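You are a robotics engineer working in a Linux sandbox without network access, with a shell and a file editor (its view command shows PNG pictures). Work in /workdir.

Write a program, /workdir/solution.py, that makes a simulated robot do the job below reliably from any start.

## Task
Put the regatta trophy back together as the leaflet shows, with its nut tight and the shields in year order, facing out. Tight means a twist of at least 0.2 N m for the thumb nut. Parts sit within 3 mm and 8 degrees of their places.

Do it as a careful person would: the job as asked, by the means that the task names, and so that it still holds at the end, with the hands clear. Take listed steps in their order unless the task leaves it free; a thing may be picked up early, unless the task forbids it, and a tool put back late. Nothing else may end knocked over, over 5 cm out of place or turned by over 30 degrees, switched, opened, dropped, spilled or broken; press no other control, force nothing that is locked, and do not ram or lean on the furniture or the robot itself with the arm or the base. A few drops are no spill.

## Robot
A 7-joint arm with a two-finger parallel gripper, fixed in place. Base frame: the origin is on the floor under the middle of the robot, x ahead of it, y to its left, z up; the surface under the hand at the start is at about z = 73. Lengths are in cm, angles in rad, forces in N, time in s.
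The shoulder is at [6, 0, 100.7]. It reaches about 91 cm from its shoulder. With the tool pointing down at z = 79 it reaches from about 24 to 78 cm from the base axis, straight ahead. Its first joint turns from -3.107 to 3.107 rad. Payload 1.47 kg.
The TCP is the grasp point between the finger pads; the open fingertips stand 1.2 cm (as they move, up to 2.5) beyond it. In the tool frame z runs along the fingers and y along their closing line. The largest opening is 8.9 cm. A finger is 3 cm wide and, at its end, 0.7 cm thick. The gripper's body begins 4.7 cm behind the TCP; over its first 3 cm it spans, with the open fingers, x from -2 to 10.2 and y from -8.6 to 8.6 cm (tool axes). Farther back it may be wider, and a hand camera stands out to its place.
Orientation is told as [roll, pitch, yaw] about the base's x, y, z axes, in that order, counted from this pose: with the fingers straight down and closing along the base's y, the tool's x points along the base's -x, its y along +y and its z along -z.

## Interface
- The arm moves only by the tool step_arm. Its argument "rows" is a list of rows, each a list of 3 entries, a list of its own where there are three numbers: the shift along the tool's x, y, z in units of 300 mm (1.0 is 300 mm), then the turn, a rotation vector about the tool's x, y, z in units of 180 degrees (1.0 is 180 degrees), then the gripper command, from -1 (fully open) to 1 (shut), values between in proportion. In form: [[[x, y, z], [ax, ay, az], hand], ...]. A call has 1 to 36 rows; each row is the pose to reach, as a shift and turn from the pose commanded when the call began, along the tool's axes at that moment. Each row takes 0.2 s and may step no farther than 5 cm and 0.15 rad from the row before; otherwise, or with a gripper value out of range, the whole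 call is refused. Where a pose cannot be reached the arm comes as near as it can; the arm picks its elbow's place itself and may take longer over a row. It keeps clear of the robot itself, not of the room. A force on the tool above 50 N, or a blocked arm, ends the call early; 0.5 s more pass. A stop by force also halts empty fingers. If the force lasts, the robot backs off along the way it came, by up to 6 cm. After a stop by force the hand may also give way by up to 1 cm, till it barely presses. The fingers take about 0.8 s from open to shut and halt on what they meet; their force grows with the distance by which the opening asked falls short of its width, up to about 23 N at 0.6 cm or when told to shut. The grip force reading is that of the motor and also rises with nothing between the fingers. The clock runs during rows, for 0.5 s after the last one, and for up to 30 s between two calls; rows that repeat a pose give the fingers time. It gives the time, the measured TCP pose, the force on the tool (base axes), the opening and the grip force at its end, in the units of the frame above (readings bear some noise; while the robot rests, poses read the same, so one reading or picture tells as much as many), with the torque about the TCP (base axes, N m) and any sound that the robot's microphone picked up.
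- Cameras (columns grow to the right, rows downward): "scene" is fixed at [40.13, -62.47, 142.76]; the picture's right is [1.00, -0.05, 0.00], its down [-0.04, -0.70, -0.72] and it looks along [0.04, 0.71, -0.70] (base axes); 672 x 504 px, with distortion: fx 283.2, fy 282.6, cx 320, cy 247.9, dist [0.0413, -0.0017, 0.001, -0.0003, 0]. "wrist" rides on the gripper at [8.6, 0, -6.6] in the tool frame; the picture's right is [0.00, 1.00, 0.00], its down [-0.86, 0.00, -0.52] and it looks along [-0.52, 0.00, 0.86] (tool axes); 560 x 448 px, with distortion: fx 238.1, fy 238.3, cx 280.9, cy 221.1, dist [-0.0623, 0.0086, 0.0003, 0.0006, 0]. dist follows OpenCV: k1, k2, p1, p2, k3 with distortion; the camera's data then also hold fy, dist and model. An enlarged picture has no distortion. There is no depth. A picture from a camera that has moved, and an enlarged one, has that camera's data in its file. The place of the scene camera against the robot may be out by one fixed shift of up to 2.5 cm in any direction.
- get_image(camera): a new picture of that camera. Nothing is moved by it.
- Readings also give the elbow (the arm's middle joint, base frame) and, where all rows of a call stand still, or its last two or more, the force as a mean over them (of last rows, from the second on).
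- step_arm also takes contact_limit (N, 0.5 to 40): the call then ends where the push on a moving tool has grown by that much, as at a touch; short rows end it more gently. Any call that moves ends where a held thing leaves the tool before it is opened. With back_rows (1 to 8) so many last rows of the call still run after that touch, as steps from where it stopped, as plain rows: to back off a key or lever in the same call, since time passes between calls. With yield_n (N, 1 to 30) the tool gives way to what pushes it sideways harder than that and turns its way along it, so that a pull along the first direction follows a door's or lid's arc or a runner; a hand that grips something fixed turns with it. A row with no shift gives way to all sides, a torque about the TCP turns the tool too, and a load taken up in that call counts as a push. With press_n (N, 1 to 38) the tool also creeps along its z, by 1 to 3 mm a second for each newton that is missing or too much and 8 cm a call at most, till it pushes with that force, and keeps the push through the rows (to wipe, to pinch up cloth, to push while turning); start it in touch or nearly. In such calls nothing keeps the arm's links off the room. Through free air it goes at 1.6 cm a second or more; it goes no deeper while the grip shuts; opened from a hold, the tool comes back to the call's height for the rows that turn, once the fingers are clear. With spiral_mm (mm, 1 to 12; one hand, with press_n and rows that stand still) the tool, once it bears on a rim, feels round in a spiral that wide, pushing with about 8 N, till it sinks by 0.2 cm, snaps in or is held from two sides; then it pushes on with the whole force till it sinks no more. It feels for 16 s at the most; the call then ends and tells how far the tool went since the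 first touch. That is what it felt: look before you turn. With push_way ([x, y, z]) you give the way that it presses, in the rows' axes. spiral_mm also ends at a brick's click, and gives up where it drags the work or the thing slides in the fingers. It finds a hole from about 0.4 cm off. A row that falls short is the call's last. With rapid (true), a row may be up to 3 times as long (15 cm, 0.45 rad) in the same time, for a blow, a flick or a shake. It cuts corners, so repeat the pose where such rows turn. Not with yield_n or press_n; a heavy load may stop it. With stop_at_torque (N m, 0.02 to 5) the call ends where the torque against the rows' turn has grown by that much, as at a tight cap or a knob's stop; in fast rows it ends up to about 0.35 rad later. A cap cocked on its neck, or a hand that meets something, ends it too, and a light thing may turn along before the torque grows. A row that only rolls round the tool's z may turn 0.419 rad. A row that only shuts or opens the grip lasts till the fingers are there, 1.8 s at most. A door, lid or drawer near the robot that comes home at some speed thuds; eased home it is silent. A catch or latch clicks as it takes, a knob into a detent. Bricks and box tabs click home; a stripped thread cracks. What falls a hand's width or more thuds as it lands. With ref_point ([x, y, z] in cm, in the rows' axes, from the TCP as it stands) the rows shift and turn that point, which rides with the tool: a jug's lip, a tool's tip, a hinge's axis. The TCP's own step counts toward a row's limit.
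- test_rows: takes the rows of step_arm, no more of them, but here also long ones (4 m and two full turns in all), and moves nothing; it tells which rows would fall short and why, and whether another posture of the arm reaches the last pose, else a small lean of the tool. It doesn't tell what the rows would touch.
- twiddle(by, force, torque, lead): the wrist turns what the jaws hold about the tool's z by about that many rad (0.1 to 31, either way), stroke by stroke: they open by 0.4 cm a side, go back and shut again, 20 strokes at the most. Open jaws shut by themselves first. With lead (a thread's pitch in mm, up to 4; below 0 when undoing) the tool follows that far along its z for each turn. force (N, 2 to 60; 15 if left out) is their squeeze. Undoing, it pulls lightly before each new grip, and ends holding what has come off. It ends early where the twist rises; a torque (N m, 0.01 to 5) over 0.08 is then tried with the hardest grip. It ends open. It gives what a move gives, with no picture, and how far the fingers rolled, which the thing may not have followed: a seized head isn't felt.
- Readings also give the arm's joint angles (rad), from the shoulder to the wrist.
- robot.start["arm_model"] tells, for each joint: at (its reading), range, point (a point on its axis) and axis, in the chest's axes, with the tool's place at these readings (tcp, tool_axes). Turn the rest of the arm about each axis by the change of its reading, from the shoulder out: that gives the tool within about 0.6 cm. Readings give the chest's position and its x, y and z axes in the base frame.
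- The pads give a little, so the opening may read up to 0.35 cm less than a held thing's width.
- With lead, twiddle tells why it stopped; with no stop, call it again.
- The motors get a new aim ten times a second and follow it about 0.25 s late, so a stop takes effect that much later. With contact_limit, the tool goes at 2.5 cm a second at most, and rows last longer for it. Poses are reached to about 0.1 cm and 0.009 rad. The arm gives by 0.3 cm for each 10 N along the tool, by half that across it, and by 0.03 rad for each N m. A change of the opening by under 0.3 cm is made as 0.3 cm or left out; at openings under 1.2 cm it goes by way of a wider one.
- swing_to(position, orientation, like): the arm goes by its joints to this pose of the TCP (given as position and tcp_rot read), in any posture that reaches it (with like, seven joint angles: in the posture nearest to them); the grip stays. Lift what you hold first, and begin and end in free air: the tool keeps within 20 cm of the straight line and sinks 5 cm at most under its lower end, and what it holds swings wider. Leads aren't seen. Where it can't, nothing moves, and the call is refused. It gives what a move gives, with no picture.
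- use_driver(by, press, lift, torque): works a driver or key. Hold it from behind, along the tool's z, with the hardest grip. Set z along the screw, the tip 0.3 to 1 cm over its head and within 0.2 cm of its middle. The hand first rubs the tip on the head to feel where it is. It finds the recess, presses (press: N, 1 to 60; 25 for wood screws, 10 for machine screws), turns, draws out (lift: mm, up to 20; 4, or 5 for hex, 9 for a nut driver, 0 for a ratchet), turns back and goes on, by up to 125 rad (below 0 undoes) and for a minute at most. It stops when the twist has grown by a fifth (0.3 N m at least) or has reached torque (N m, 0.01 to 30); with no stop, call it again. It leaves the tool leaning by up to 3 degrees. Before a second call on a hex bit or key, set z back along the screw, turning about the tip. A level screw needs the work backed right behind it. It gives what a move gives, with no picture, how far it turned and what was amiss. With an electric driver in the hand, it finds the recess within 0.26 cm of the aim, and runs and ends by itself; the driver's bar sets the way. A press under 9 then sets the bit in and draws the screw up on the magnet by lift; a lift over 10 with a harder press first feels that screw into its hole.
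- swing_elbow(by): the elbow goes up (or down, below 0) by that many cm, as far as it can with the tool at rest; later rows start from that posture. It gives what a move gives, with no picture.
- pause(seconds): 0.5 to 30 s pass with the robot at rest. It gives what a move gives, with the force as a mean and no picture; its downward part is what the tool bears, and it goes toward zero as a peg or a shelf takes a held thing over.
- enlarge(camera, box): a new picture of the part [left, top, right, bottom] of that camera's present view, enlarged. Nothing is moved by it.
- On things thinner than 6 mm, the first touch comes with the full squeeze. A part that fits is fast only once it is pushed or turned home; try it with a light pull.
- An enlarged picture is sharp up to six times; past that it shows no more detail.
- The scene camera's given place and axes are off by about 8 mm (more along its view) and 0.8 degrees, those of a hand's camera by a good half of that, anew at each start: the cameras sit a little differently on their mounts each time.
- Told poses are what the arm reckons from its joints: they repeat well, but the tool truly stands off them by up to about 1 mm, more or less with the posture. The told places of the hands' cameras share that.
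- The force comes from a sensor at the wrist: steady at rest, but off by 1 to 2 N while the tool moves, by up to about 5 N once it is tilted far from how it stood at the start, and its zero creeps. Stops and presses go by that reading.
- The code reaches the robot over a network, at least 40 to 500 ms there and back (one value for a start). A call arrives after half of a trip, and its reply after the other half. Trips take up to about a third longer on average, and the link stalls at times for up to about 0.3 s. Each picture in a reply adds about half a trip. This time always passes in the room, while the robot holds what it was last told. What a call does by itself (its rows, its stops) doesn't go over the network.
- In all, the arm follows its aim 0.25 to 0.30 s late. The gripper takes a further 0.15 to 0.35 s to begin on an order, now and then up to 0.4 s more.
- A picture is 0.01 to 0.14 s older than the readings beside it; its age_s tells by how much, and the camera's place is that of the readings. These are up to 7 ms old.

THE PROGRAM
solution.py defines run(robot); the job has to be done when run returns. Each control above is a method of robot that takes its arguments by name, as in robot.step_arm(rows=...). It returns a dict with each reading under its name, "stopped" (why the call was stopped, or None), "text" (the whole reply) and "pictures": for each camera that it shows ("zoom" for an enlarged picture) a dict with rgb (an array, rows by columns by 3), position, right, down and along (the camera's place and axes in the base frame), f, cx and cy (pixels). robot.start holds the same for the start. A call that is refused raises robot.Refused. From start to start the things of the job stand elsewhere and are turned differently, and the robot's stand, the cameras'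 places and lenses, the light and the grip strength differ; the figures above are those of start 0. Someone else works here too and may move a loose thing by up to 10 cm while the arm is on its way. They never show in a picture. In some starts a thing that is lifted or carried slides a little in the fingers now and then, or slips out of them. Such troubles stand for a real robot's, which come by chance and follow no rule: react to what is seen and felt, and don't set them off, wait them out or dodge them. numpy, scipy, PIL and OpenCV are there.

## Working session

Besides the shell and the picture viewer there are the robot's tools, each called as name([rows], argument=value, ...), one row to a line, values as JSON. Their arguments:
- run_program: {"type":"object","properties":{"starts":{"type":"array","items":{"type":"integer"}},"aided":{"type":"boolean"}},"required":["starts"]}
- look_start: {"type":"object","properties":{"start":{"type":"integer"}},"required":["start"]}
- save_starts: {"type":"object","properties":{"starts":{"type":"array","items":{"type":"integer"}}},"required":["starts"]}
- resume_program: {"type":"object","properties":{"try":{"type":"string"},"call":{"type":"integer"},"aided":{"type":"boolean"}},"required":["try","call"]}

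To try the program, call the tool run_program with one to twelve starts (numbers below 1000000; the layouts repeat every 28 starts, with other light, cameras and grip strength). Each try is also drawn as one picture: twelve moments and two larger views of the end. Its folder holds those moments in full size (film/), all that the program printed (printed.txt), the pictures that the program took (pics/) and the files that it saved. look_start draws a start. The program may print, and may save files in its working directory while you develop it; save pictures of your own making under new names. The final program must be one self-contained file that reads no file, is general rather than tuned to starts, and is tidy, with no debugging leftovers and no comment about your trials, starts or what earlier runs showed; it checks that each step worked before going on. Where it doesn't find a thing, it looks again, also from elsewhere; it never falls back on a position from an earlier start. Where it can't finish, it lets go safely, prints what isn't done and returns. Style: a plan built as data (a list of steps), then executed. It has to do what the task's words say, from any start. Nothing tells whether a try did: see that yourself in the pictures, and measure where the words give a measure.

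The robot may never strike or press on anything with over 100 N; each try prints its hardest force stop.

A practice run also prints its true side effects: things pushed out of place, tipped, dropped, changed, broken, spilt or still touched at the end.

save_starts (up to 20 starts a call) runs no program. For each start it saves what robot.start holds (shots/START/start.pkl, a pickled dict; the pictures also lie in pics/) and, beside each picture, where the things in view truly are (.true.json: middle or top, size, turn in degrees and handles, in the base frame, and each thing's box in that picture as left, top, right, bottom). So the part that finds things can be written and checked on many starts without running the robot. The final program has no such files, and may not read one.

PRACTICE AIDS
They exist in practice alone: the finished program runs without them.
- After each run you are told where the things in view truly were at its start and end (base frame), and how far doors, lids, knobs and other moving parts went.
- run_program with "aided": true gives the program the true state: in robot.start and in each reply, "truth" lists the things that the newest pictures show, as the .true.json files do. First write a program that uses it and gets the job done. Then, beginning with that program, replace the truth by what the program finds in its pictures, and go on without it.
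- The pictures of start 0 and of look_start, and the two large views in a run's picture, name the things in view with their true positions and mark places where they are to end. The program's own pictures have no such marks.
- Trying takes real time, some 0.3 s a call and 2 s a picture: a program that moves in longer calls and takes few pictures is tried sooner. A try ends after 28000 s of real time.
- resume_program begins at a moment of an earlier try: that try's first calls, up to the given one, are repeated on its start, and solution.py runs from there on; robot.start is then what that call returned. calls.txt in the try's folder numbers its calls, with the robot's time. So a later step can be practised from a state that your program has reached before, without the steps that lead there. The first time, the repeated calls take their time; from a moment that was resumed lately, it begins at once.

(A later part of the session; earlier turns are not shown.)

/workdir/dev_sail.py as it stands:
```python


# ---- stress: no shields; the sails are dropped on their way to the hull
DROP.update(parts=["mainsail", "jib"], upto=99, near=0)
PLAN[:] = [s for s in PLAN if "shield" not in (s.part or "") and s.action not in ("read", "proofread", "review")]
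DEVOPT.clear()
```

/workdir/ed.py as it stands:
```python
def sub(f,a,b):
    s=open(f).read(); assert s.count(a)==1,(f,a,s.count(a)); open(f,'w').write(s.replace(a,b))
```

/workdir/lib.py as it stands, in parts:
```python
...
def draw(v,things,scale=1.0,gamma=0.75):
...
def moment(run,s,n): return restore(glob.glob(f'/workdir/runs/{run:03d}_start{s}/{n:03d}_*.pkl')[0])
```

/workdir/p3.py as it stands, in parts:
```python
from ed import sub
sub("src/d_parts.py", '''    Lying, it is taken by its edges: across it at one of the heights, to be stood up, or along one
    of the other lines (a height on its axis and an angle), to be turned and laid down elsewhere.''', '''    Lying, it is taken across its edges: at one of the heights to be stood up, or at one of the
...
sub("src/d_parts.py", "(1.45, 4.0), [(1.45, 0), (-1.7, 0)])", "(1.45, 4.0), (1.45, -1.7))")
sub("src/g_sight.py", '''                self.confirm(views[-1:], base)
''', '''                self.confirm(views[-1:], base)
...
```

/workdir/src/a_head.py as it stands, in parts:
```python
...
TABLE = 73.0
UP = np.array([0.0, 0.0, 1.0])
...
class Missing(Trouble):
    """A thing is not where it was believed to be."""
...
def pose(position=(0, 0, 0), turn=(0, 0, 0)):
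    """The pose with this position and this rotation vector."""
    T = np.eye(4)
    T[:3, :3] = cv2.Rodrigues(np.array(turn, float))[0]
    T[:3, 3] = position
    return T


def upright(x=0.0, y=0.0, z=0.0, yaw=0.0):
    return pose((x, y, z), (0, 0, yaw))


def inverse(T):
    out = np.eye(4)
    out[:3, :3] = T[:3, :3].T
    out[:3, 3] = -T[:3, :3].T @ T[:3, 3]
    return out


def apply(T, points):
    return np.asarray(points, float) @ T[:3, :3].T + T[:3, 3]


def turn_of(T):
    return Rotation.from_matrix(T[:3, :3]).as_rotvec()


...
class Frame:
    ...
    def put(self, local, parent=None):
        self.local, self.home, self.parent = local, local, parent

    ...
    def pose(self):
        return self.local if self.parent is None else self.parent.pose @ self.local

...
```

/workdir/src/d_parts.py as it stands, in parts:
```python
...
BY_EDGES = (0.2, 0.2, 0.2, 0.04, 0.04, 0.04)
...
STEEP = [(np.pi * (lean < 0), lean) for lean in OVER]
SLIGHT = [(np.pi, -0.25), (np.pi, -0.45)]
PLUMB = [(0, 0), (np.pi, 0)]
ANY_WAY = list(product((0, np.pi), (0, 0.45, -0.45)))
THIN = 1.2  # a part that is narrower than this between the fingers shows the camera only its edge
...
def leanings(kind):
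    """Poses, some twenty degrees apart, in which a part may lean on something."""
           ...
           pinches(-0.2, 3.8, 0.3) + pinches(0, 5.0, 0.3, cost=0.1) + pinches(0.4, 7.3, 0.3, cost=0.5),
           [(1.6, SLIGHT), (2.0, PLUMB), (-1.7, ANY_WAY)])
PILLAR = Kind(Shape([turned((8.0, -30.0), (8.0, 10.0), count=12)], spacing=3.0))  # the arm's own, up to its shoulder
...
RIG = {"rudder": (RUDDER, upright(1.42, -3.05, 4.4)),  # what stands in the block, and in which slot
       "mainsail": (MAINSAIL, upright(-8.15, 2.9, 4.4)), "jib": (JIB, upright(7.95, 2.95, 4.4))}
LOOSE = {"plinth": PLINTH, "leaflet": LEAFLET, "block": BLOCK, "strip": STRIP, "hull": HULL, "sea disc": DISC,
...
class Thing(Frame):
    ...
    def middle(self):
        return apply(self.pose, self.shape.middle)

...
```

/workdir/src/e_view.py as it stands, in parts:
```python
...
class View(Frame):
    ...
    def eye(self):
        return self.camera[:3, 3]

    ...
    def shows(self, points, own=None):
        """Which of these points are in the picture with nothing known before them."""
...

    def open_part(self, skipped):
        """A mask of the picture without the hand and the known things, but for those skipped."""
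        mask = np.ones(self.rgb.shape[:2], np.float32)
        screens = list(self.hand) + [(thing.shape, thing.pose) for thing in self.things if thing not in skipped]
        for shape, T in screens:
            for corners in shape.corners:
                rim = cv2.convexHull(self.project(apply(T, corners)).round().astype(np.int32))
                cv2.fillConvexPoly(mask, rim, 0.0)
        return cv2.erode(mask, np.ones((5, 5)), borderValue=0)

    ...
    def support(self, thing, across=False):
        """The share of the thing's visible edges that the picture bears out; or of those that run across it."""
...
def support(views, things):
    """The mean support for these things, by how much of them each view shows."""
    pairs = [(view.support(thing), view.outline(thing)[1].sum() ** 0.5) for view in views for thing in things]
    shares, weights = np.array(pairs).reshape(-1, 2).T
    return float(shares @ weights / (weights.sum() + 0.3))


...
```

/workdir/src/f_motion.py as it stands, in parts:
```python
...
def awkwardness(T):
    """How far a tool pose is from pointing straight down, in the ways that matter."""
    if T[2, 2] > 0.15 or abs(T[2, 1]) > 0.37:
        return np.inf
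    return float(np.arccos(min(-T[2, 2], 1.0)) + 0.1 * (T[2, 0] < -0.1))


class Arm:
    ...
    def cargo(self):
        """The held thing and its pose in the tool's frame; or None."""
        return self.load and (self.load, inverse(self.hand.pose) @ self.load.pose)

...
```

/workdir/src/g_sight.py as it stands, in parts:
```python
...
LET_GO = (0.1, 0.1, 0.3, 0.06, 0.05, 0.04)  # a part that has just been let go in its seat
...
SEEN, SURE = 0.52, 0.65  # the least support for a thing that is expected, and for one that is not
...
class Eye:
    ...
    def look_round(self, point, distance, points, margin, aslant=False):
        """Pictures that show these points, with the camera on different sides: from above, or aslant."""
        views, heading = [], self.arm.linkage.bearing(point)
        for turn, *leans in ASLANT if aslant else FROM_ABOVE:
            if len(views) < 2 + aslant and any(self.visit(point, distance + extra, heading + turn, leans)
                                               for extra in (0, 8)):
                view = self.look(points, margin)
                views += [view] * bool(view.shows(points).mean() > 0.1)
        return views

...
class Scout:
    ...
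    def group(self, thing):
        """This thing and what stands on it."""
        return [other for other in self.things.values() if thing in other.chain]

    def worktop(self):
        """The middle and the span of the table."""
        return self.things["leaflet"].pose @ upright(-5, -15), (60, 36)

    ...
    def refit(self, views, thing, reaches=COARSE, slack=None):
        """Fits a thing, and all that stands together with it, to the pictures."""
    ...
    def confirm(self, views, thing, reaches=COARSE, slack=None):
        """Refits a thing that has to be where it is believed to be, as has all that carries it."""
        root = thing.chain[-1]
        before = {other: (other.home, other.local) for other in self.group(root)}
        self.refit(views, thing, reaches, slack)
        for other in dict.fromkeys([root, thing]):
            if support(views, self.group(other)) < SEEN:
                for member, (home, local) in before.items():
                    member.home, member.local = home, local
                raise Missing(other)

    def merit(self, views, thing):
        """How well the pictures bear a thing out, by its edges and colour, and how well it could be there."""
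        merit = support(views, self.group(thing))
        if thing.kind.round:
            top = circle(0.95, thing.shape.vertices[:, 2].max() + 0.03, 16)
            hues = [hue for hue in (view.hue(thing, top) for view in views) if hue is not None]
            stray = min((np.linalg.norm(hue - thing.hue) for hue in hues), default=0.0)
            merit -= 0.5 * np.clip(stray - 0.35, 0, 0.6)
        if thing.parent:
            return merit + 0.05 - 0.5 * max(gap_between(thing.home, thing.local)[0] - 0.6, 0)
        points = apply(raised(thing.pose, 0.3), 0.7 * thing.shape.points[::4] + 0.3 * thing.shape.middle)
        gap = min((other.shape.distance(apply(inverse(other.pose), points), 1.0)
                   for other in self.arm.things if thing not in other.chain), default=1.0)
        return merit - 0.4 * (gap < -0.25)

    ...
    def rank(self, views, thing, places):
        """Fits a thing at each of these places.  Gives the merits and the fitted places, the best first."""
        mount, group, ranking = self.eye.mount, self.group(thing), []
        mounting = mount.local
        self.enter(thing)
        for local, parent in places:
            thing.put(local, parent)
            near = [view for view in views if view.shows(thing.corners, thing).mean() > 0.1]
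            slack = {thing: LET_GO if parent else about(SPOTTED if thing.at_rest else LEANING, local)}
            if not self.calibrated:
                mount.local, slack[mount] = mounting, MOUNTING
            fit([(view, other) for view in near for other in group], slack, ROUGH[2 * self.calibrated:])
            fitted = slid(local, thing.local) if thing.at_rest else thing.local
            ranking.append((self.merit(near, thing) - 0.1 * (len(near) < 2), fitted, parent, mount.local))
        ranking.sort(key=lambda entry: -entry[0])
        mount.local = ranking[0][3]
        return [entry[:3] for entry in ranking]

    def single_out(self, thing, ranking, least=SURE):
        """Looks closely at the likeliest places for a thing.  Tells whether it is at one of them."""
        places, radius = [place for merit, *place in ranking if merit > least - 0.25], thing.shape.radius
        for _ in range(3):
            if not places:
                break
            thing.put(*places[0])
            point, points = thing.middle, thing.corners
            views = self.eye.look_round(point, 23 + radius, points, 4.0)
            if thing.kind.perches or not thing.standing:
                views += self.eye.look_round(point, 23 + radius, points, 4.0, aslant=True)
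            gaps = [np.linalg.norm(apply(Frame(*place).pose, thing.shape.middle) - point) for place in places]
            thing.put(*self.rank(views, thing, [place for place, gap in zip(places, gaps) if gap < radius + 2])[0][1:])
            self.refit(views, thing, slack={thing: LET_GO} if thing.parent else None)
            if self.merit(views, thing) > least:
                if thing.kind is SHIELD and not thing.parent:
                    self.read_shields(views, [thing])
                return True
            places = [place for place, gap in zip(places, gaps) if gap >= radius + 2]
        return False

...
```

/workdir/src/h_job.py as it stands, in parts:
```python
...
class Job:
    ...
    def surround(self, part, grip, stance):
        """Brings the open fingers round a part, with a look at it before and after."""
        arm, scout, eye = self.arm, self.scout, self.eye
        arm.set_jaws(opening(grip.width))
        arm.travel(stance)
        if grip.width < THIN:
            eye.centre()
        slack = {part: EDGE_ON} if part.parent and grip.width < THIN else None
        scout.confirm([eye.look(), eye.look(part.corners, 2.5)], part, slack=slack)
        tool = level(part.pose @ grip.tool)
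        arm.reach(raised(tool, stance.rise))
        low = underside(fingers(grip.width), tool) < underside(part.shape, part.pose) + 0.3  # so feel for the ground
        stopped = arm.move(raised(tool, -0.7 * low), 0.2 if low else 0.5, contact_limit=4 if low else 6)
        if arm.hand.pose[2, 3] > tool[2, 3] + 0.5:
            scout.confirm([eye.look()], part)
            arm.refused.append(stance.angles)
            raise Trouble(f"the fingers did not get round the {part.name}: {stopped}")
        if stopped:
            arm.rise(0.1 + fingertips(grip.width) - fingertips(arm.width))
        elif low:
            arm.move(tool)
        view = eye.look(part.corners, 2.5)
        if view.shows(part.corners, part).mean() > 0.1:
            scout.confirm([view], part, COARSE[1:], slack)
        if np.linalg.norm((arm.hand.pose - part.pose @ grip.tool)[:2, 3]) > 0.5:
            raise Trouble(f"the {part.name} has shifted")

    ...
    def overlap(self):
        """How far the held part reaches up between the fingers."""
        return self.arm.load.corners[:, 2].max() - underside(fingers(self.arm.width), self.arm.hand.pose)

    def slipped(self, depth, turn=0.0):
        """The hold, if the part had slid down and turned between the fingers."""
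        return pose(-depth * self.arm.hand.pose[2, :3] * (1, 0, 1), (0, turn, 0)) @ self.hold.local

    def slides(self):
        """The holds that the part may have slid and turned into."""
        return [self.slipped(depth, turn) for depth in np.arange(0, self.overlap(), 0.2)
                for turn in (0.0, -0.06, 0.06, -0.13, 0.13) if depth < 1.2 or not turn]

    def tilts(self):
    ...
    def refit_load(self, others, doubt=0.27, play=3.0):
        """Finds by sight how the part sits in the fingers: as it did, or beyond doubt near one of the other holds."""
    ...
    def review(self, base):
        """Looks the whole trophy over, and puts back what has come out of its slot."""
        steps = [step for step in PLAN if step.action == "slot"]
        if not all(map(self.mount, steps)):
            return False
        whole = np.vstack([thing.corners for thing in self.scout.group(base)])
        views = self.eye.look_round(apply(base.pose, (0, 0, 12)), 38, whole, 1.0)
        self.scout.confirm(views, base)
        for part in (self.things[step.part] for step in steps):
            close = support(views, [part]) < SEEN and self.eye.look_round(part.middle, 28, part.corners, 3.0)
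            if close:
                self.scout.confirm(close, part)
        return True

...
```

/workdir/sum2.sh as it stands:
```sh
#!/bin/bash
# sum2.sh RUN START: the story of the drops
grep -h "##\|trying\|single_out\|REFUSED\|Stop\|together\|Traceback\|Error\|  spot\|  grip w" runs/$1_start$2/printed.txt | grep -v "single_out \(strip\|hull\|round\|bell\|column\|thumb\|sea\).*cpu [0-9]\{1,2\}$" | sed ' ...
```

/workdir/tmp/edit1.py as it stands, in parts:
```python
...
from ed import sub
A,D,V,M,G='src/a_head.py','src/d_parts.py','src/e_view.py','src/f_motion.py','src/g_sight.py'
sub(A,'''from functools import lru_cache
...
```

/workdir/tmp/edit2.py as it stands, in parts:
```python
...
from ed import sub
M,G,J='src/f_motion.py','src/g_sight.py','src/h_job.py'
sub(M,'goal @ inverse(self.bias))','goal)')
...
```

View /workdir/tmp/m.png

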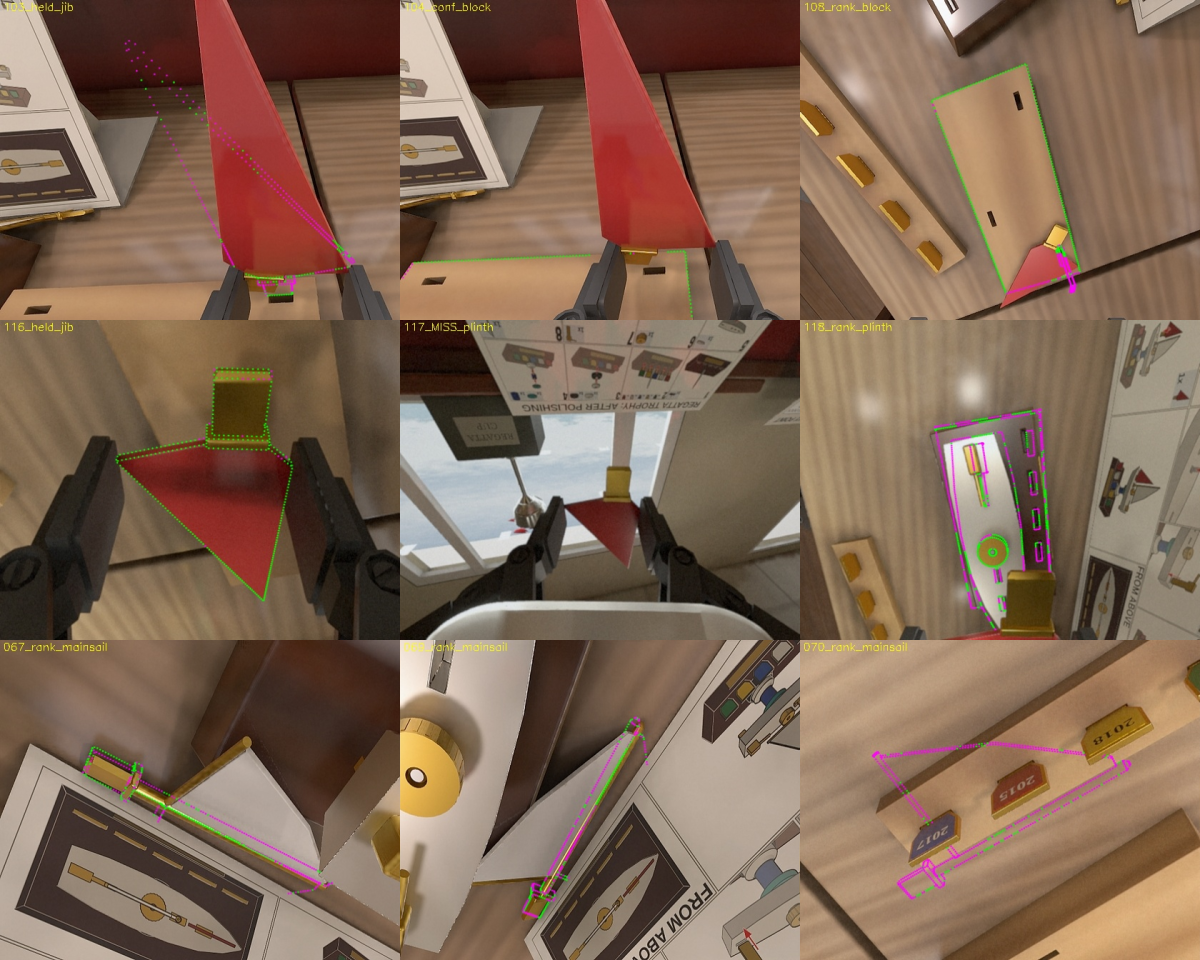

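```bash
cd /workdir; cat > t54.py <<'EOF'
from lib import *
job, views = moment(33, 1, 118); p = job.things['plinth']
print(len(p.corners), [v.shows(p.corners, p).mean().round(2) for v in views], p.middle)
EOF
python t54.py; python - <<'EOF'
from ed import sub
f='src/d_parts.py'
sub(f,'''SLIGHT = [(np.pi, -0.25), (np.pi, -0.45)]
PLUMB = [(0, 0), (np.pi, 0)]
''','''PLUMB = [(0, 0), (np.pi, 0)]
''')
sub(f,'''[(1.6, SLIGHT), (2.0, PLUMB), (-1.7, ANY_WAY)])''','''[(2.0, PLUMB), (2.0, [(np.pi, -0.2)]), (-1.7, ANY_WAY)])''')
sub('src/f_motion.py','''    """How far a tool pose is from pointing straight down, in the ways that matter."""
    if T[2, 2] > 0.15 or abs(T[2, 1]) > 0.37:
        return np.inf
    return float(np.arccos(min(-T[2, 2], 1.0)) + 0.1 * (T[2, 0] < -0.1))
''','''    """How far a tool pose is from pointing straight down.  With the camera below, less of that will do."""
    below = T[2, 0] < -0.1
    if T[2, 2] > (-0.45 if below else 0.15) or abs(T[2, 1]) > 0.37:
        return np.inf
    return float(np.arccos(min(-T[2, 2], 1.0)) + 0.1 * below)
''')
f='src/g_sight.py'
sub(f,'''    def worktop(self):''','''    def extent(self, thing):
        """The corners of this thing and of what stands on it."""
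        return np.vstack([other.corners for other in self.group(thing)])

    def worktop(self):''')
sub(f,'''        for other in dict.fromkeys([root, thing]):
            if support(views, self.group(other)) < SEEN:
                for member, (home, local) in before.items():
                    member.home, member.local = home, local
                raise Missing(other)
''','''        own = self.group(thing)
        for blamed, members in ((root, [other for other in before if other not in own]), (thing, own)):
            if members and max(support(views, members), support(views, self.group(blamed))) < SEEN:
                for member, (home, local) in before.items():
                    member.home, member.local = home, local
                raise Missing(blamed)
''')
sub(f,'''            near = [view for view in views if view.shows(thing.corners, thing).mean() > 0.1]
''','''            near = [view for view in views if view.shows(self.extent(thing), thing).mean() > 0.1]
''')
sub(f,'''            point, points = thing.middle, thing.corners
''','''            point, points = thing.middle, self.extent(thing)
''')
sub(f,'''            self.refit(views, thing, slack={thing: LET_GO} if thing.parent else None)
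            if self.merit''','''            if not thing.parent and thing.kind.perches and self.merit(views, thing) < least:
                self.roll_over(views, thing)
            self.refit(views, thing, slack={thing: LET_GO} if thing.parent else None)
            if self.merit''')
sub(f,'''    def single_out(self, thing''','''    def roll_over(self, views, part):
        """Fits a flat part anew, turned about its own axes, as it may lean on something at any angle."""
        for turns in (np.outer(np.arange(-1.6, 1.7, 0.2), UP), 0.15 * np.vstack([np.eye(3), -np.eye(3), 0 * UP])):
            pivot = pose(part.shape.middle * UP)
            places = [(part.local @ pivot @ pose(turn=turn) @ inverse(pivot), None) for turn in turns]
            part.put(*self.rank(views, part, places)[0][1:])

    def single_out(self, thing''')
f='src/h_job.py'
sub(f,'''        whole = np.vstack([thing.corners for thing in self.scout.group(base)])
        views = self.eye.look_round(apply(base.pose, (0, 0, 12)), 38, whole, 1.0)
''','''        views = self.eye.look_round(apply(base.pose, (0, 0, 12)), 38, self.scout.extent(base), 1.0)
''')
sub(f,'''        return [self.slipped(depth, turn) for depth in np.arange(0, self.overlap(), 0.2)
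                for turn in (0.0, -0.06, 0.06, -0.13, 0.13) if depth < 1.2 or not turn]
''','''        holds = [self.slipped(depth, turn) for depth in np.arange(0, self.overlap(), 0.2)
                 for turn in (0.0, -0.06, 0.06, -0.13, 0.13) if depth < 1.2 or not turn]
        if self.grip.slack is BY_EDGES:
            across = self.arm.cargo()[1][:3, 1]
            holds += [pose((0, shift, 0), turn * across) @ self.hold.local
                      for turn in np.arange(-0.3, 0.35, 0.1) for shift in (-0.4, 0, 0.4)]
        return holds
''')
EOF
cat > t55.py <<'EOF'
from lib import *
job, views = moment(33, 1, 118); p = job.things['plinth']; sc = job.scout
print([v.shows(sc.extent(p), p).mean().round(2) for v in views], [(round(m, 2), T[:2, 3]) for m, T, _ in sc.rank(views, p, [(upright(47.5, 42.7, TABLE, 2.58), None)])])
ims = []
for s, ns in ((13, (67, 69, 71, 73)), (21, (70, 72, 74, 76, 78))):
    for n in ns:
        job, views = moment(33, s, n); p = job.things['mainsail']; sc = job.scout; t = time.process_time()
        if len(views) < 4: continue
        pl = sc.places(views, p, upright(*p.middle[:2], TABLE), (6, 6), leanings(p.kind)[::2]) if 0 else [(p.local, p.parent)]
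        m0, *place = sc.rank(views, p, pl)[0]; p.put(*place)
        if p.parent: continue
        sc.roll_over(views, p); sc.refit(views, p)
        print(s, n, round(m0, 2), round(sc.merit(views, p), 2), p.middle.round(1), round(time.process_time() - t, 1)); ims.append(cv2.resize(draw(views[0], [p]), (300, 240)))
job, views = moment(33, 13, 103); v = views[0]; job.eye.look = lambda *a: v; job.grip = job.grip._replace(slack=BY_EDGES); job.hold.put(np.eye(4), job.arm.hand)
job.refit_load(job.slides()); print(v.support(job.arm.load), job.hold.local[:3, 3], np.degrees(turn_of(job.hold.local))); ims.append(cv2.resize(draw(v, [job.arm.load]), (300, 240)))
ims += [0 * ims[0]] * (-len(ims) % 4); cv2.imwrite('tmp/m.png', np.vstack([np.hstack(ims[i:i + 4]) for i in range(0, len(ims), 4)]))
EOF
python t55.py
```

```text
80 [np.float64(0.08), np.float64(0.08)] [47.42  42.662 80.25 ]
[np.float64(0.14), np.float64(0.12)] [(0.75, array([47.408, 42.65 ]))]
13 67 0.48 0.57 [56.6 47.  71.6] 6.2
13 69 0.5 0.54 [56.7 47.1 71.5] 6.1
13 71 0.62 0.78 [52.6 43.  75.9] 6.0
13 73 0.66 0.66 [64.   8.6 77.4] 3.6
21 70 0.3 0.3 [49.2 12.6 75. ] 6.8
21 72 0.52 0.17 [48.7 12.8 74.8] 3.6
21 74 0.45 0.8 [38.3 38.4 75.8] 7.4
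21 76 0.53 0.53 [57.8 44.8 72.2] 5.3
21 78 0.48 0.76 [38.4 38.5 75.8] 7.3
0.6092521228421512 [ 0.35  -0.266 -0.305] [ 6.536  4.902 11.131]
```

View /workdir/tmp/m.png

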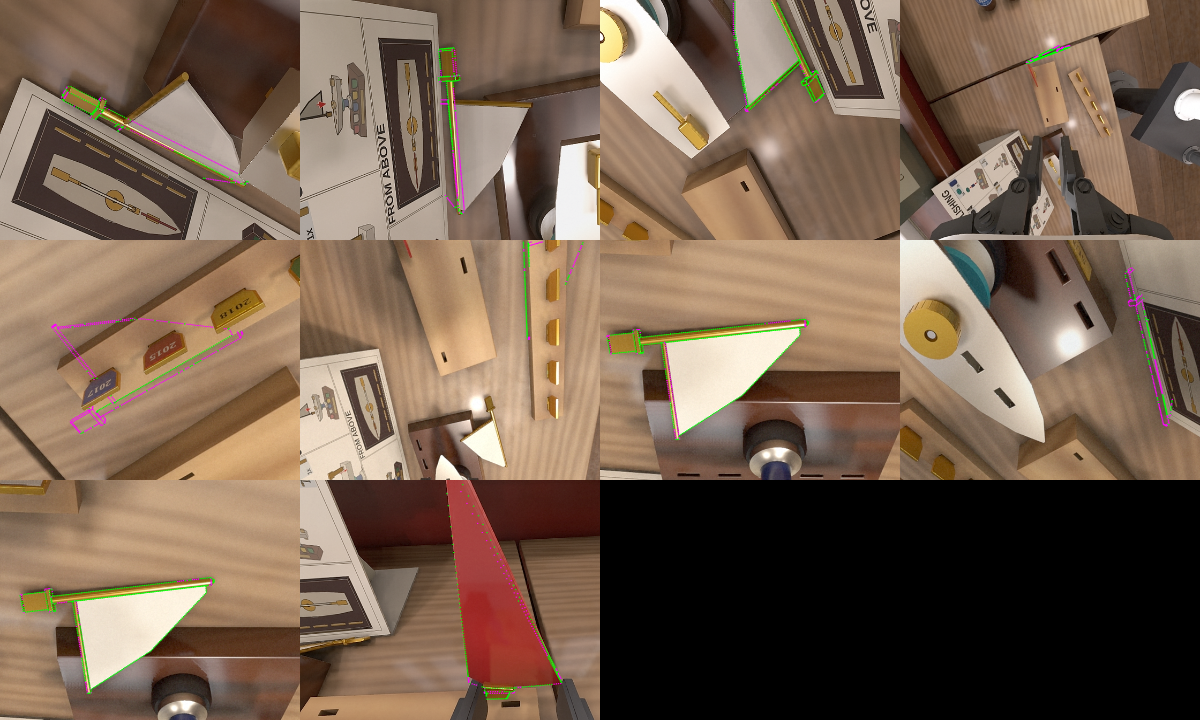

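```bash
cd /workdir; python - <<'EOF'
from ed import sub
sub('src/e_view.py','''    def open_part(self''','''    def glimpses(self, points, own=None):
        """Whether enough of these points show to be of use."""
        return bool(self.shows(points, own).sum() > min(len(points) / 10, 12))

    def open_part(self''')
f='src/g_sight.py'
sub(f,'''views += [view] * bool(view.shows(points).mean() > 0.1)''','''views += [view] * view.glimpses(points)''')
sub(f,'''if view.shows(self.extent(thing), thing).mean() > 0.1]''','''if view.glimpses(self.extent(thing), thing)]''')
sub(f,'''        return merit - 0.4 * (gap < -0.25)''','''        return merit - 0.4 * (min(gap, points[:, 2].min() - TABLE) < -0.25)''')
sub('src/h_job.py','''        if view.shows(part.corners, part).mean() > 0.1:''','''        if view.glimpses(part.corners, part):''')
EOF
python t55.py; ./build.sh dev_log.py dev_drop.py dev_sail.py
```

```text
[np.float64(0.14), np.float64(0.12)] [(0.75, array([47.408, 42.65 ]))]
13 67 0.48 0.48 [56.8 47.5 74.4] 6.6
13 69 0.5 0.51 [57.  47.6 73.3] 6.3
13 71 0.62 0.78 [52.6 43.  75.9] 6.1
13 73 0.66 0.66 [64.   8.6 77.4] 3.6
21 70 0.3 0.3 [49.2 12.6 75. ] 6.7
21 72 0.52 0.17 [48.7 12.8 74.8] 3.9
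21 74 0.45 0.8 [38.3 38.4 75.8] 7.5
21 76 0.13 0.52 [58.4 46.  75.1] 5.1
21 78 0.48 0.76 [38.4 38.5 75.8] 6.8
0.6092521228421512 [ 0.35  -0.266 -0.305] [ 6.536  4.902 11.131]
2059 solution.py
```

run_program(starts=[13,21,4,8], aided=true)

```text
start 13: the program ran to its end; ended at 2010 s after 919 calls; force stops 0; side effects: none; picture: runs/034_start13/film.png
truly, at the start (base frame, cm): trophy plinth middle [42.1, 42.4, 80.2], turned -37.0 degrees; round tier middle [24.7, 51.7, 73.9], turned -43.0 degrees; bell foot middle [32.2, 78.2, 73.8], turned -124.0 degrees; column middle [11.4, 62.9, 74.3], turned -100.0 degrees; sea disc middle [22.9, 60.2, 73.6], turned 53.0 degrees; boat hull middle [21.3, 37.4, 74.3], turned -78.0 degrees; mainsail middle [57.1, 25.9, 83.0], turned -50.0 degrees; jib sail middle [64.2, 17.4, 81.3], turned -50.0 degrees; rudder middle [55.3, 18.7, 76.2], turned -50.0 degrees; year shield middle [46.5, 14.0, 76.0], turned -34.0 degrees; year shield middle [32.5, 23.4, 76.0], turned -34.0 degrees; year shield middle [51.1, 10.9, 76.0], turned -34.0 degrees; year shield middle [41.8, 17.1, 76.0], turned -34.0 degrees; year shield middle [37.2, 20.3, 76.0], turned -34.0 degrees; thumb nut middle [10.9, 55.8, 73.7], turned -34.0 degrees; shield strip middle [41.8, 17.1, 74.0], turned -34.0 degrees
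truly, at the end (base frame, cm): trophy plinth middle [42.1, 42.4, 80.2], turned -37.0 degrees; round tier middle [42.5, 43.0, 77.3], turned 166.0 degrees; bell foot middle [42.6, 43.0, 79.0], turned -82.0 degrees; column middle [42.6, 43.0, 81.1], turned 156.0 degrees; sea disc middle [42.6, 42.9, 83.0], turned 39.0 degrees; boat hull middle [42.0, 43.5, 84.9], turned -37.0 degrees; mainsail middle [43.4, 42.4, 91.8], turned -37.0 degrees; jib sail middle [3.2, 55.1, 73.3], turned -1.0 degrees; rudder middle [47.7, 39.1, 85.0], turned -37.0 degrees; year shield middle [46.5, 14.0, 76.0], turned -34.0 degrees; year shield middle [32.5, 23.4, 76.0], turned -34.0 degrees; year shield middle [51.1, 10.9, 76.0], turned -34.0 degrees; year shield middle [41.8, 17.1, 76.0], turned -34.0 degrees; year shield middle [37.2, 20.3, 76.0], turned -34.0 degrees; thumb nut middle [42.6, 42.9, 86.9], turned -2.0 degrees; red lead middle [-9.7, 72.3, 73.3]

start 21: the program ran to its end; ended at 2809 s after 1087 calls; force stops 0; side effects: none; picture: runs/034_start21/film.png
truly, at the start (base frame, cm): trophy plinth middle [38.7, 47.5, 80.2], turned 142.0 degrees; round tier middle [18.7, 67.1, 73.9], turned 144.0 degrees; bell foot middle [23.7, 57.7, 73.8], turned -4.0 degrees; column middle [17.4, 54.6, 74.3], turned -116.0 degrees; sea disc middle [19.5, 44.4, 73.6], turned 166.0 degrees; boat hull middle [5.7, 55.5, 74.3], turned -50.0 degrees; mainsail middle [57.0, 28.9, 83.0], turned -33.0 degrees; jib sail middle [66.4, 22.9, 81.3], turned -33.0 degrees; rudder middle [57.5, 21.5, 76.2], turned -33.0 degrees; year shield middle [47.8, 15.0, 76.0], turned -40.0 degrees; year shield middle [34.9, 25.7, 76.0], turned -40.0 degrees; year shield middle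 [52.1, 11.4, 76.0], turned -40.0 degrees; year shield middle [43.5, 18.5, 76.0], turned -40.0 degrees; year shield middle [39.2, 22.1, 76.0], turned -40.0 degrees; thumb nut middle [27.6, 65.3, 73.7], turned -174.0 degrees
truly, at the end (base frame, cm): trophy plinth middle [38.7, 47.5, 80.2], turned 142.0 degrees; boat hull middle [38.9, 46.5, 84.9], turned 142.0 degrees; mainsail middle [37.6, 47.6, 91.8], turned 142.0 degrees; jib sail middle [43.8, 42.7, 90.1], turned 142.0 degrees; rudder middle [33.3, 50.9, 85.0], turned 142.0 degrees; year shield middle [47.8, 15.0, 76.0], turned -40.0 degrees; year shield middle [34.9, 25.7, 76.0], turned -40.0 degrees; year shield middle [52.1, 11.4, 76.0], turned -40.0 degrees; year shield middle [43.5, 18.5, 76.0], turned -40.0 degrees; year shield middle [39.2, 22.1, 76.0], turned -40.0 degrees; thumb nut middle [38.3, 47.0, 86.9], turned 168.0 degrees; leaflet middle [54.7, 58.6, 86.3], turned -44.0 degrees; sail block middle [59.7, 23.8, 75.2], turned -34.0 degrees; shield strip middle [43.5, 18.5, 74.0], turned -40.0 degrees; regatta trophy middle [84.3, 50.1, 115.9], turned -45.0 degrees

start 4: the program ran to its end; ended at 3075 s after 1188 calls; force stops 0; side effects: none; picture: runs/034_start4/film.png
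truly, at the start (base frame, cm): trophy plinth middle [44.6, 43.5, 80.2], turned 44.0 degrees; round tier middle [28.3, 44.5, 73.9], turned 91.0 degrees; bell foot middle [14.6, 68.8, 73.8], turned -178.0 degrees; column middle [39.0, 60.7, 74.3], turned 68.0 degrees; sea disc middle [14.8, 45.0, 73.6], turned 159.0 degrees; boat hull middle [16.2, 55.1, 74.3], turned 133.0 degrees; mainsail middle [53.9, 30.7, 83.0], turned -29.0 degrees; jib sail middle [63.7, 25.3, 81.3], turned -29.0 degrees; rudder middle [54.9, 23.3, 76.2], turned -29.0 degrees; year shield middle [43.2, 21.0, 76.0], turned -40.0 degrees; year shield middle [30.3, 31.8, 76.0], turned -40.0 degrees; year shield middle [47.5, 17.4, 76.0], turned -40.0 degrees; year shield middle [38.9, 24.6, 76.0], turned -40.0 degrees; year shield middle [34.6, 28.2, 76.0], turned -40.0 degrees; thumb nut middle [27.4, 57.4, 73.7], turned -124.0 degrees; shield strip middle [38.9, 24.6, 74.0], turned -40.0 degrees
truly, at the end (base frame, cm): trophy plinth middle [44.6, 43.5, 80.2], turned 44.0 degrees; round tier middle [44.1, 44.0, 77.3], turned 22.0 degrees; bell foot middle [44.1, 44.0, 79.0], turned 93.0 degrees; boat hull middle [43.6, 43.5, 84.9], turned 44.0 degrees; mainsail middle [43.9, 30.2, 77.2], turned -44.0 degrees; jib sail middle [39.1, 39.1, 90.1], turned 44.0 degrees; rudder middle [48.7, 48.5, 85.0], turned 44.0 degrees; year shield middle [43.2, 21.0, 76.0], turned -40.0 degrees; year shield middle [30.3, 31.8, 76.0], turned -40.0 degrees; year shield middle [47.5, 17.4, 76.0], turned -40.0 degrees; year shield middle [38.9, 24.6, 76.0], turned -40.0 degrees; year shield middle [34.6, 28.2, 76.0], turned -40.0 degrees; thumb nut middle [44.1, 44.0, 86.9], turned 108.0 degrees; shield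 strip middle [38.9, 24.6, 74.0], turned -40.0 degrees; sail block middle [56.2, 26.0, 75.2], turned -29.0 degrees; leaflet middle [55.6, 65.5, 86.3], turned -45.0 degrees

start 8: the program ran to its end; ended at 1784 s after 717 calls; force stops 0; side effects: none; picture: runs/034_start8/film.png
truly, at the start (base frame, cm): trophy plinth middle [63.4, 22.0, 80.2], turned -42.0 degrees; round tier middle [40.8, 28.0, 73.9], turned 115.0 degrees; bell foot middle [52.1, 40.8, 73.8], turned 137.0 degrees; column middle [47.9, 57.7, 74.3], turned -162.0 degrees; sea disc middle [27.6, 42.4, 73.6], turned -51.0 degrees; boat hull middle [31.4, 23.2, 74.3], turned -49.0 degrees; mainsail middle [76.8, 4.4, 83.0], turned -27.0 degrees; jib sail middle [86.6, -0.7, 81.3], turned -27.0 degrees; rudder middle [77.9, -3.0, 76.2], turned -27.0 degrees; year shield middle [60.5, -4.0, 76.0], turned -49.0 degrees; year shield middle [49.5, 8.6, 76.0], turned -49.0 degrees; year shield middle [64.2, -8.2, 76.0], turned -49.0 degrees; year shield middle [56.8, 0.2, 76.0], turned -49.0 degrees; year shield middle [53.2, 4.4, 76.0], turned -49.0 degrees; thumb nut middle [47.4, 20.2, 73.7], turned 161.0 degrees; shield strip middle [56.8, 0.2, 74.0], turned -49.0 degrees
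truly, at the end (base frame, cm): trophy plinth middle [63.4, 22.0, 80.2], turned -42.0 degrees; round tier middle [63.9, 22.6, 77.3], turned -18.0 degrees; bell foot middle [63.9, 22.5, 79.0], turned 140.0 degrees; column middle [64.0, 22.5, 81.1], turned 155.0 degrees; sea disc middle [63.9, 22.5, 83.0], turned -93.0 degrees; boat hull middle [63.3, 23.1, 84.9], turned -42.0 degrees; mainsail middle [71.6, 13.8, 78.2], turned 41.0 degrees; jib sail middle [58.6, 27.3, 90.1], turned -42.0 degrees; rudder middle [68.5, 18.3, 85.0], turned -43.0 degrees; year shield middle [60.5, -4.0, 76.0], turned -49.0 degrees; year shield middle [49.5, 8.6, 76.0], turned -49.0 degrees; year shield middle [64.2, -8.2, 76.0], turned -49.0 degrees; year shield middle [56.8, 0.2, 76.0], turned -49.0 degrees; year shield middle [53.2, 4.4, 76.0], turned -49.0 degrees; thumb nut middle [63.9, 22.5, 86.9], turned -126.0 degrees; leaflet middle [76.8, 37.2, 86.3], turned -45.0 degrees
```

```bash
cd /workdir; for s in 13 21 4 8; do echo "=== $s"; ./sum2.sh 034 $s 1000 | tail -n +2; done
```

```text
=== 13
##  mainsail [53.6 31.2 89.1]|slip| SO T [56.1 44.9 75.8] [0.58 -0.81 -0.05] 0.77|DRAG| SO T [57.4 43.4 75.5] [0.52 -0.85 -0.05] 0.73|DRAG| SO T [58.9 41.2 75. ] [0.38 -0.93 -0.04] 0.79|DRAG| SO T [59.7 39.7 74.6] [0.25 -0.97 -0.02] 0.77|g1.4 27|not where it was| SO T [59.8 38.9 74.1] [0.1 -1. 0.02] 0.8|DRAG| SO T [59.7 38.3 73.4] [-0.03 -1. -0.01] 0.79|DRAG| SO T [61.1 35.8 73.4] [-0.03 -1. -0.01] 0.78|g6.8 0|>hull 91|g0.3 0| 
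##  jib [55.6 27.2 86.9]|slip| SO T [65.1 29.9 73.3] [0.06 1. -0.04] 0.74|g5.9 0|>None 2|g5.9 0|>None 3|g5.9 0|>None 3|g5.9 0|>None 3|g5.9 0|>None 3|g5.9 0|>None 3|g5.9 0|>None 2|g5.9 0|>None 3|g5.9 0|>None 3|g5.9 0|>None 2|g5.9 0|>None 2| ## GAVE UP |

=== 21
##  mainsail [50.4 34. 90.1]|slip| SO F 0.44| SO F 0.3| SO F 0.4| SO F 0.29| SO T [49.5 29.4 77.7] [-0.02 -1. -0.01] 0.8|g6.8 0|NB| SO F 0.4| SO F 0.35| SO T [49.1 33.7 76.2] [-0.29 -0.85 0.45] 0.81|DRAG| SO F 0.41| SO F 0.3| SO T [47.6 31.9 75.8] [-0.24 -0.88 0.41] 0.79|g1.4 0|>None 25|g6.8 0|>block 96|not where it was| SO T [59.6 23.8 75.2] [-0. -0. 1.] 0.86|>block 96|the mainsail does not go in|>block 96|g0.3 -2|>hull 0|g0.3 0| 
##  jib [56.8 30.5 88.2]|slip| SO T [63.8 35.3 73.3] [0.05 -1. -0.04] 0.73|g5.9 -11|>block 81|g0.3 0|>hull 1|

=== 4
##  mainsail [48.3 34.9 88.1]|slip| SO F 0.23| SO F 0.39| SO T [44. 30.2 77.3] [0.72 0.68 0.12] 0.74|the mainsail offers no grip| SO F 0.23| SO F 0.16| SO T [43.9 30.2 77.3] [0.72 0.69 0.12] 0.73|the mainsail offers no grip| SO F 0.24| SO F 0.24| SO T [43.9 30.2 77.3] [0.72 0.69 0.12] 0.71|the mainsail offers no grip| SO F 0.22| SO F 0.21| SO T [44. 30.2 77.3] [0.72 0.68 0.12] 0.72|the mainsail offers no grip| SO F 0.24| SO F 0.19| SO T [44. 30.2 77.3] [0.72 0.68 0.12] 0.73|the mainsail offers no grip| SO F 0.23| SO F 0.22| SO T [43.9 30.2 77.3] [0.72 0.68 0.13] 0.73|the mainsail offers no grip| SO F 0.25| SO F 0.2| SO T [44. 30.2 77.3] [0.72 0.69 0.12] 0.71|DRAG| SO F 0.3| SO F 0.22| SO T [44. 30.1 77.3] [0.72 0.69 0.12] 0.72|the mainsail offers no grip| SO F 0.21| SO F 0.39| SO T [44. 30.1 77.3] [0.71 0.69 0.13] 0.72|the mainsail offers no grip| SO F 0.22| SO F 0.38| SO T [44. 30.1 77.3] [0.71 0.69 0.12] 0.72|the mainsail offers no grip| SO F 0.23| SO F 0.39| SO T [44. 30.1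 77.3] [0.
##  jib [55.9 29.5 88.7]|slip| SO T [62.5 36.7 73.3] [0.03 -1. -0.04] 0.71|g5.9 0|>hull 93|

=== 8
##  mainsail [71.3 10.9 88. ]|slip| SO F 0.31| SO F 0.36| SO F 0.48| REF| SO F 0.27| SO F 0.27| SO F 0.4| ## GAVE UP the mainsail is nowhere to be seen|g0.3 35| 
##  jib [77.5 5.9 88.8]|slip| SO T [84.9 14.1 73.3] [0.06 -1. -0.04] 0.74|g1.8 26|>None 25|g5.9 0|>hull 92|g0.3 1|>hull 1|
```

```bash
cd /workdir && ls && wc -l src/* && cat build.sh && awk 'length>120 {print FILENAME": "FNR}' src/*
```

```text
__pycache__
base.py
build.sh
chain.py
chain2.py
dev_arm.py
dev_drop.py
dev_dropset.py
dev_log.py
dev_rig.py
dev_rudder.py
dev_run.py
dev_sail.py
dev_slide.py
dev_sweep.py
dev_x.py
dump.py
ed.py
leaf.py
lib.py
meas.py
mock.py
montage.py
old
p1.py
p2.py
p3.py
pics
pk.py
rows.py
runs
sheet.py
shots
solution.py
src
start0
sum.sh
sum2.sh
sum3.sh
t1.py
t10.py
t11.py
t12.py
t13.py
t14.py
t15.py
t16.py
t17.py
t18.py
t19.py
t2.py
t20.py
t21.py
t22.py
t23.py
t24.py
t25.py
t26.py
t27.py
t28.py
t29.py
t3.py
t30.py
t31.py
t32.py
t33.py
t34.py
t35.py
t36.py
t37.py
t38.py
t39.py
t4.py
t40.py
t41.py
t42.py
t43.py
t44.py
t45.py
t46.py
t47.py
t48.py
t49.py
t5.py
t50.py
t51.py
t52.py
t53.py
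t54.py
t55.py
t6.py
t7.py
t8.py
t9.py
tiles.py
tmp
  129 src/a_head.py
   65 src/b_arm.py
  110 src/c_shape.py
  226 src/d_parts.py
  229 src/e_view.py
  237 src/f_motion.py
  375 src/g_sight.py
  545 src/h_job.py
 1916 total
#!/bin/bash
cd /workdir; cat src/[a-z]_*.py "$@" > solution.py; python -m py_compile solution.py && wc -l solution.py
```

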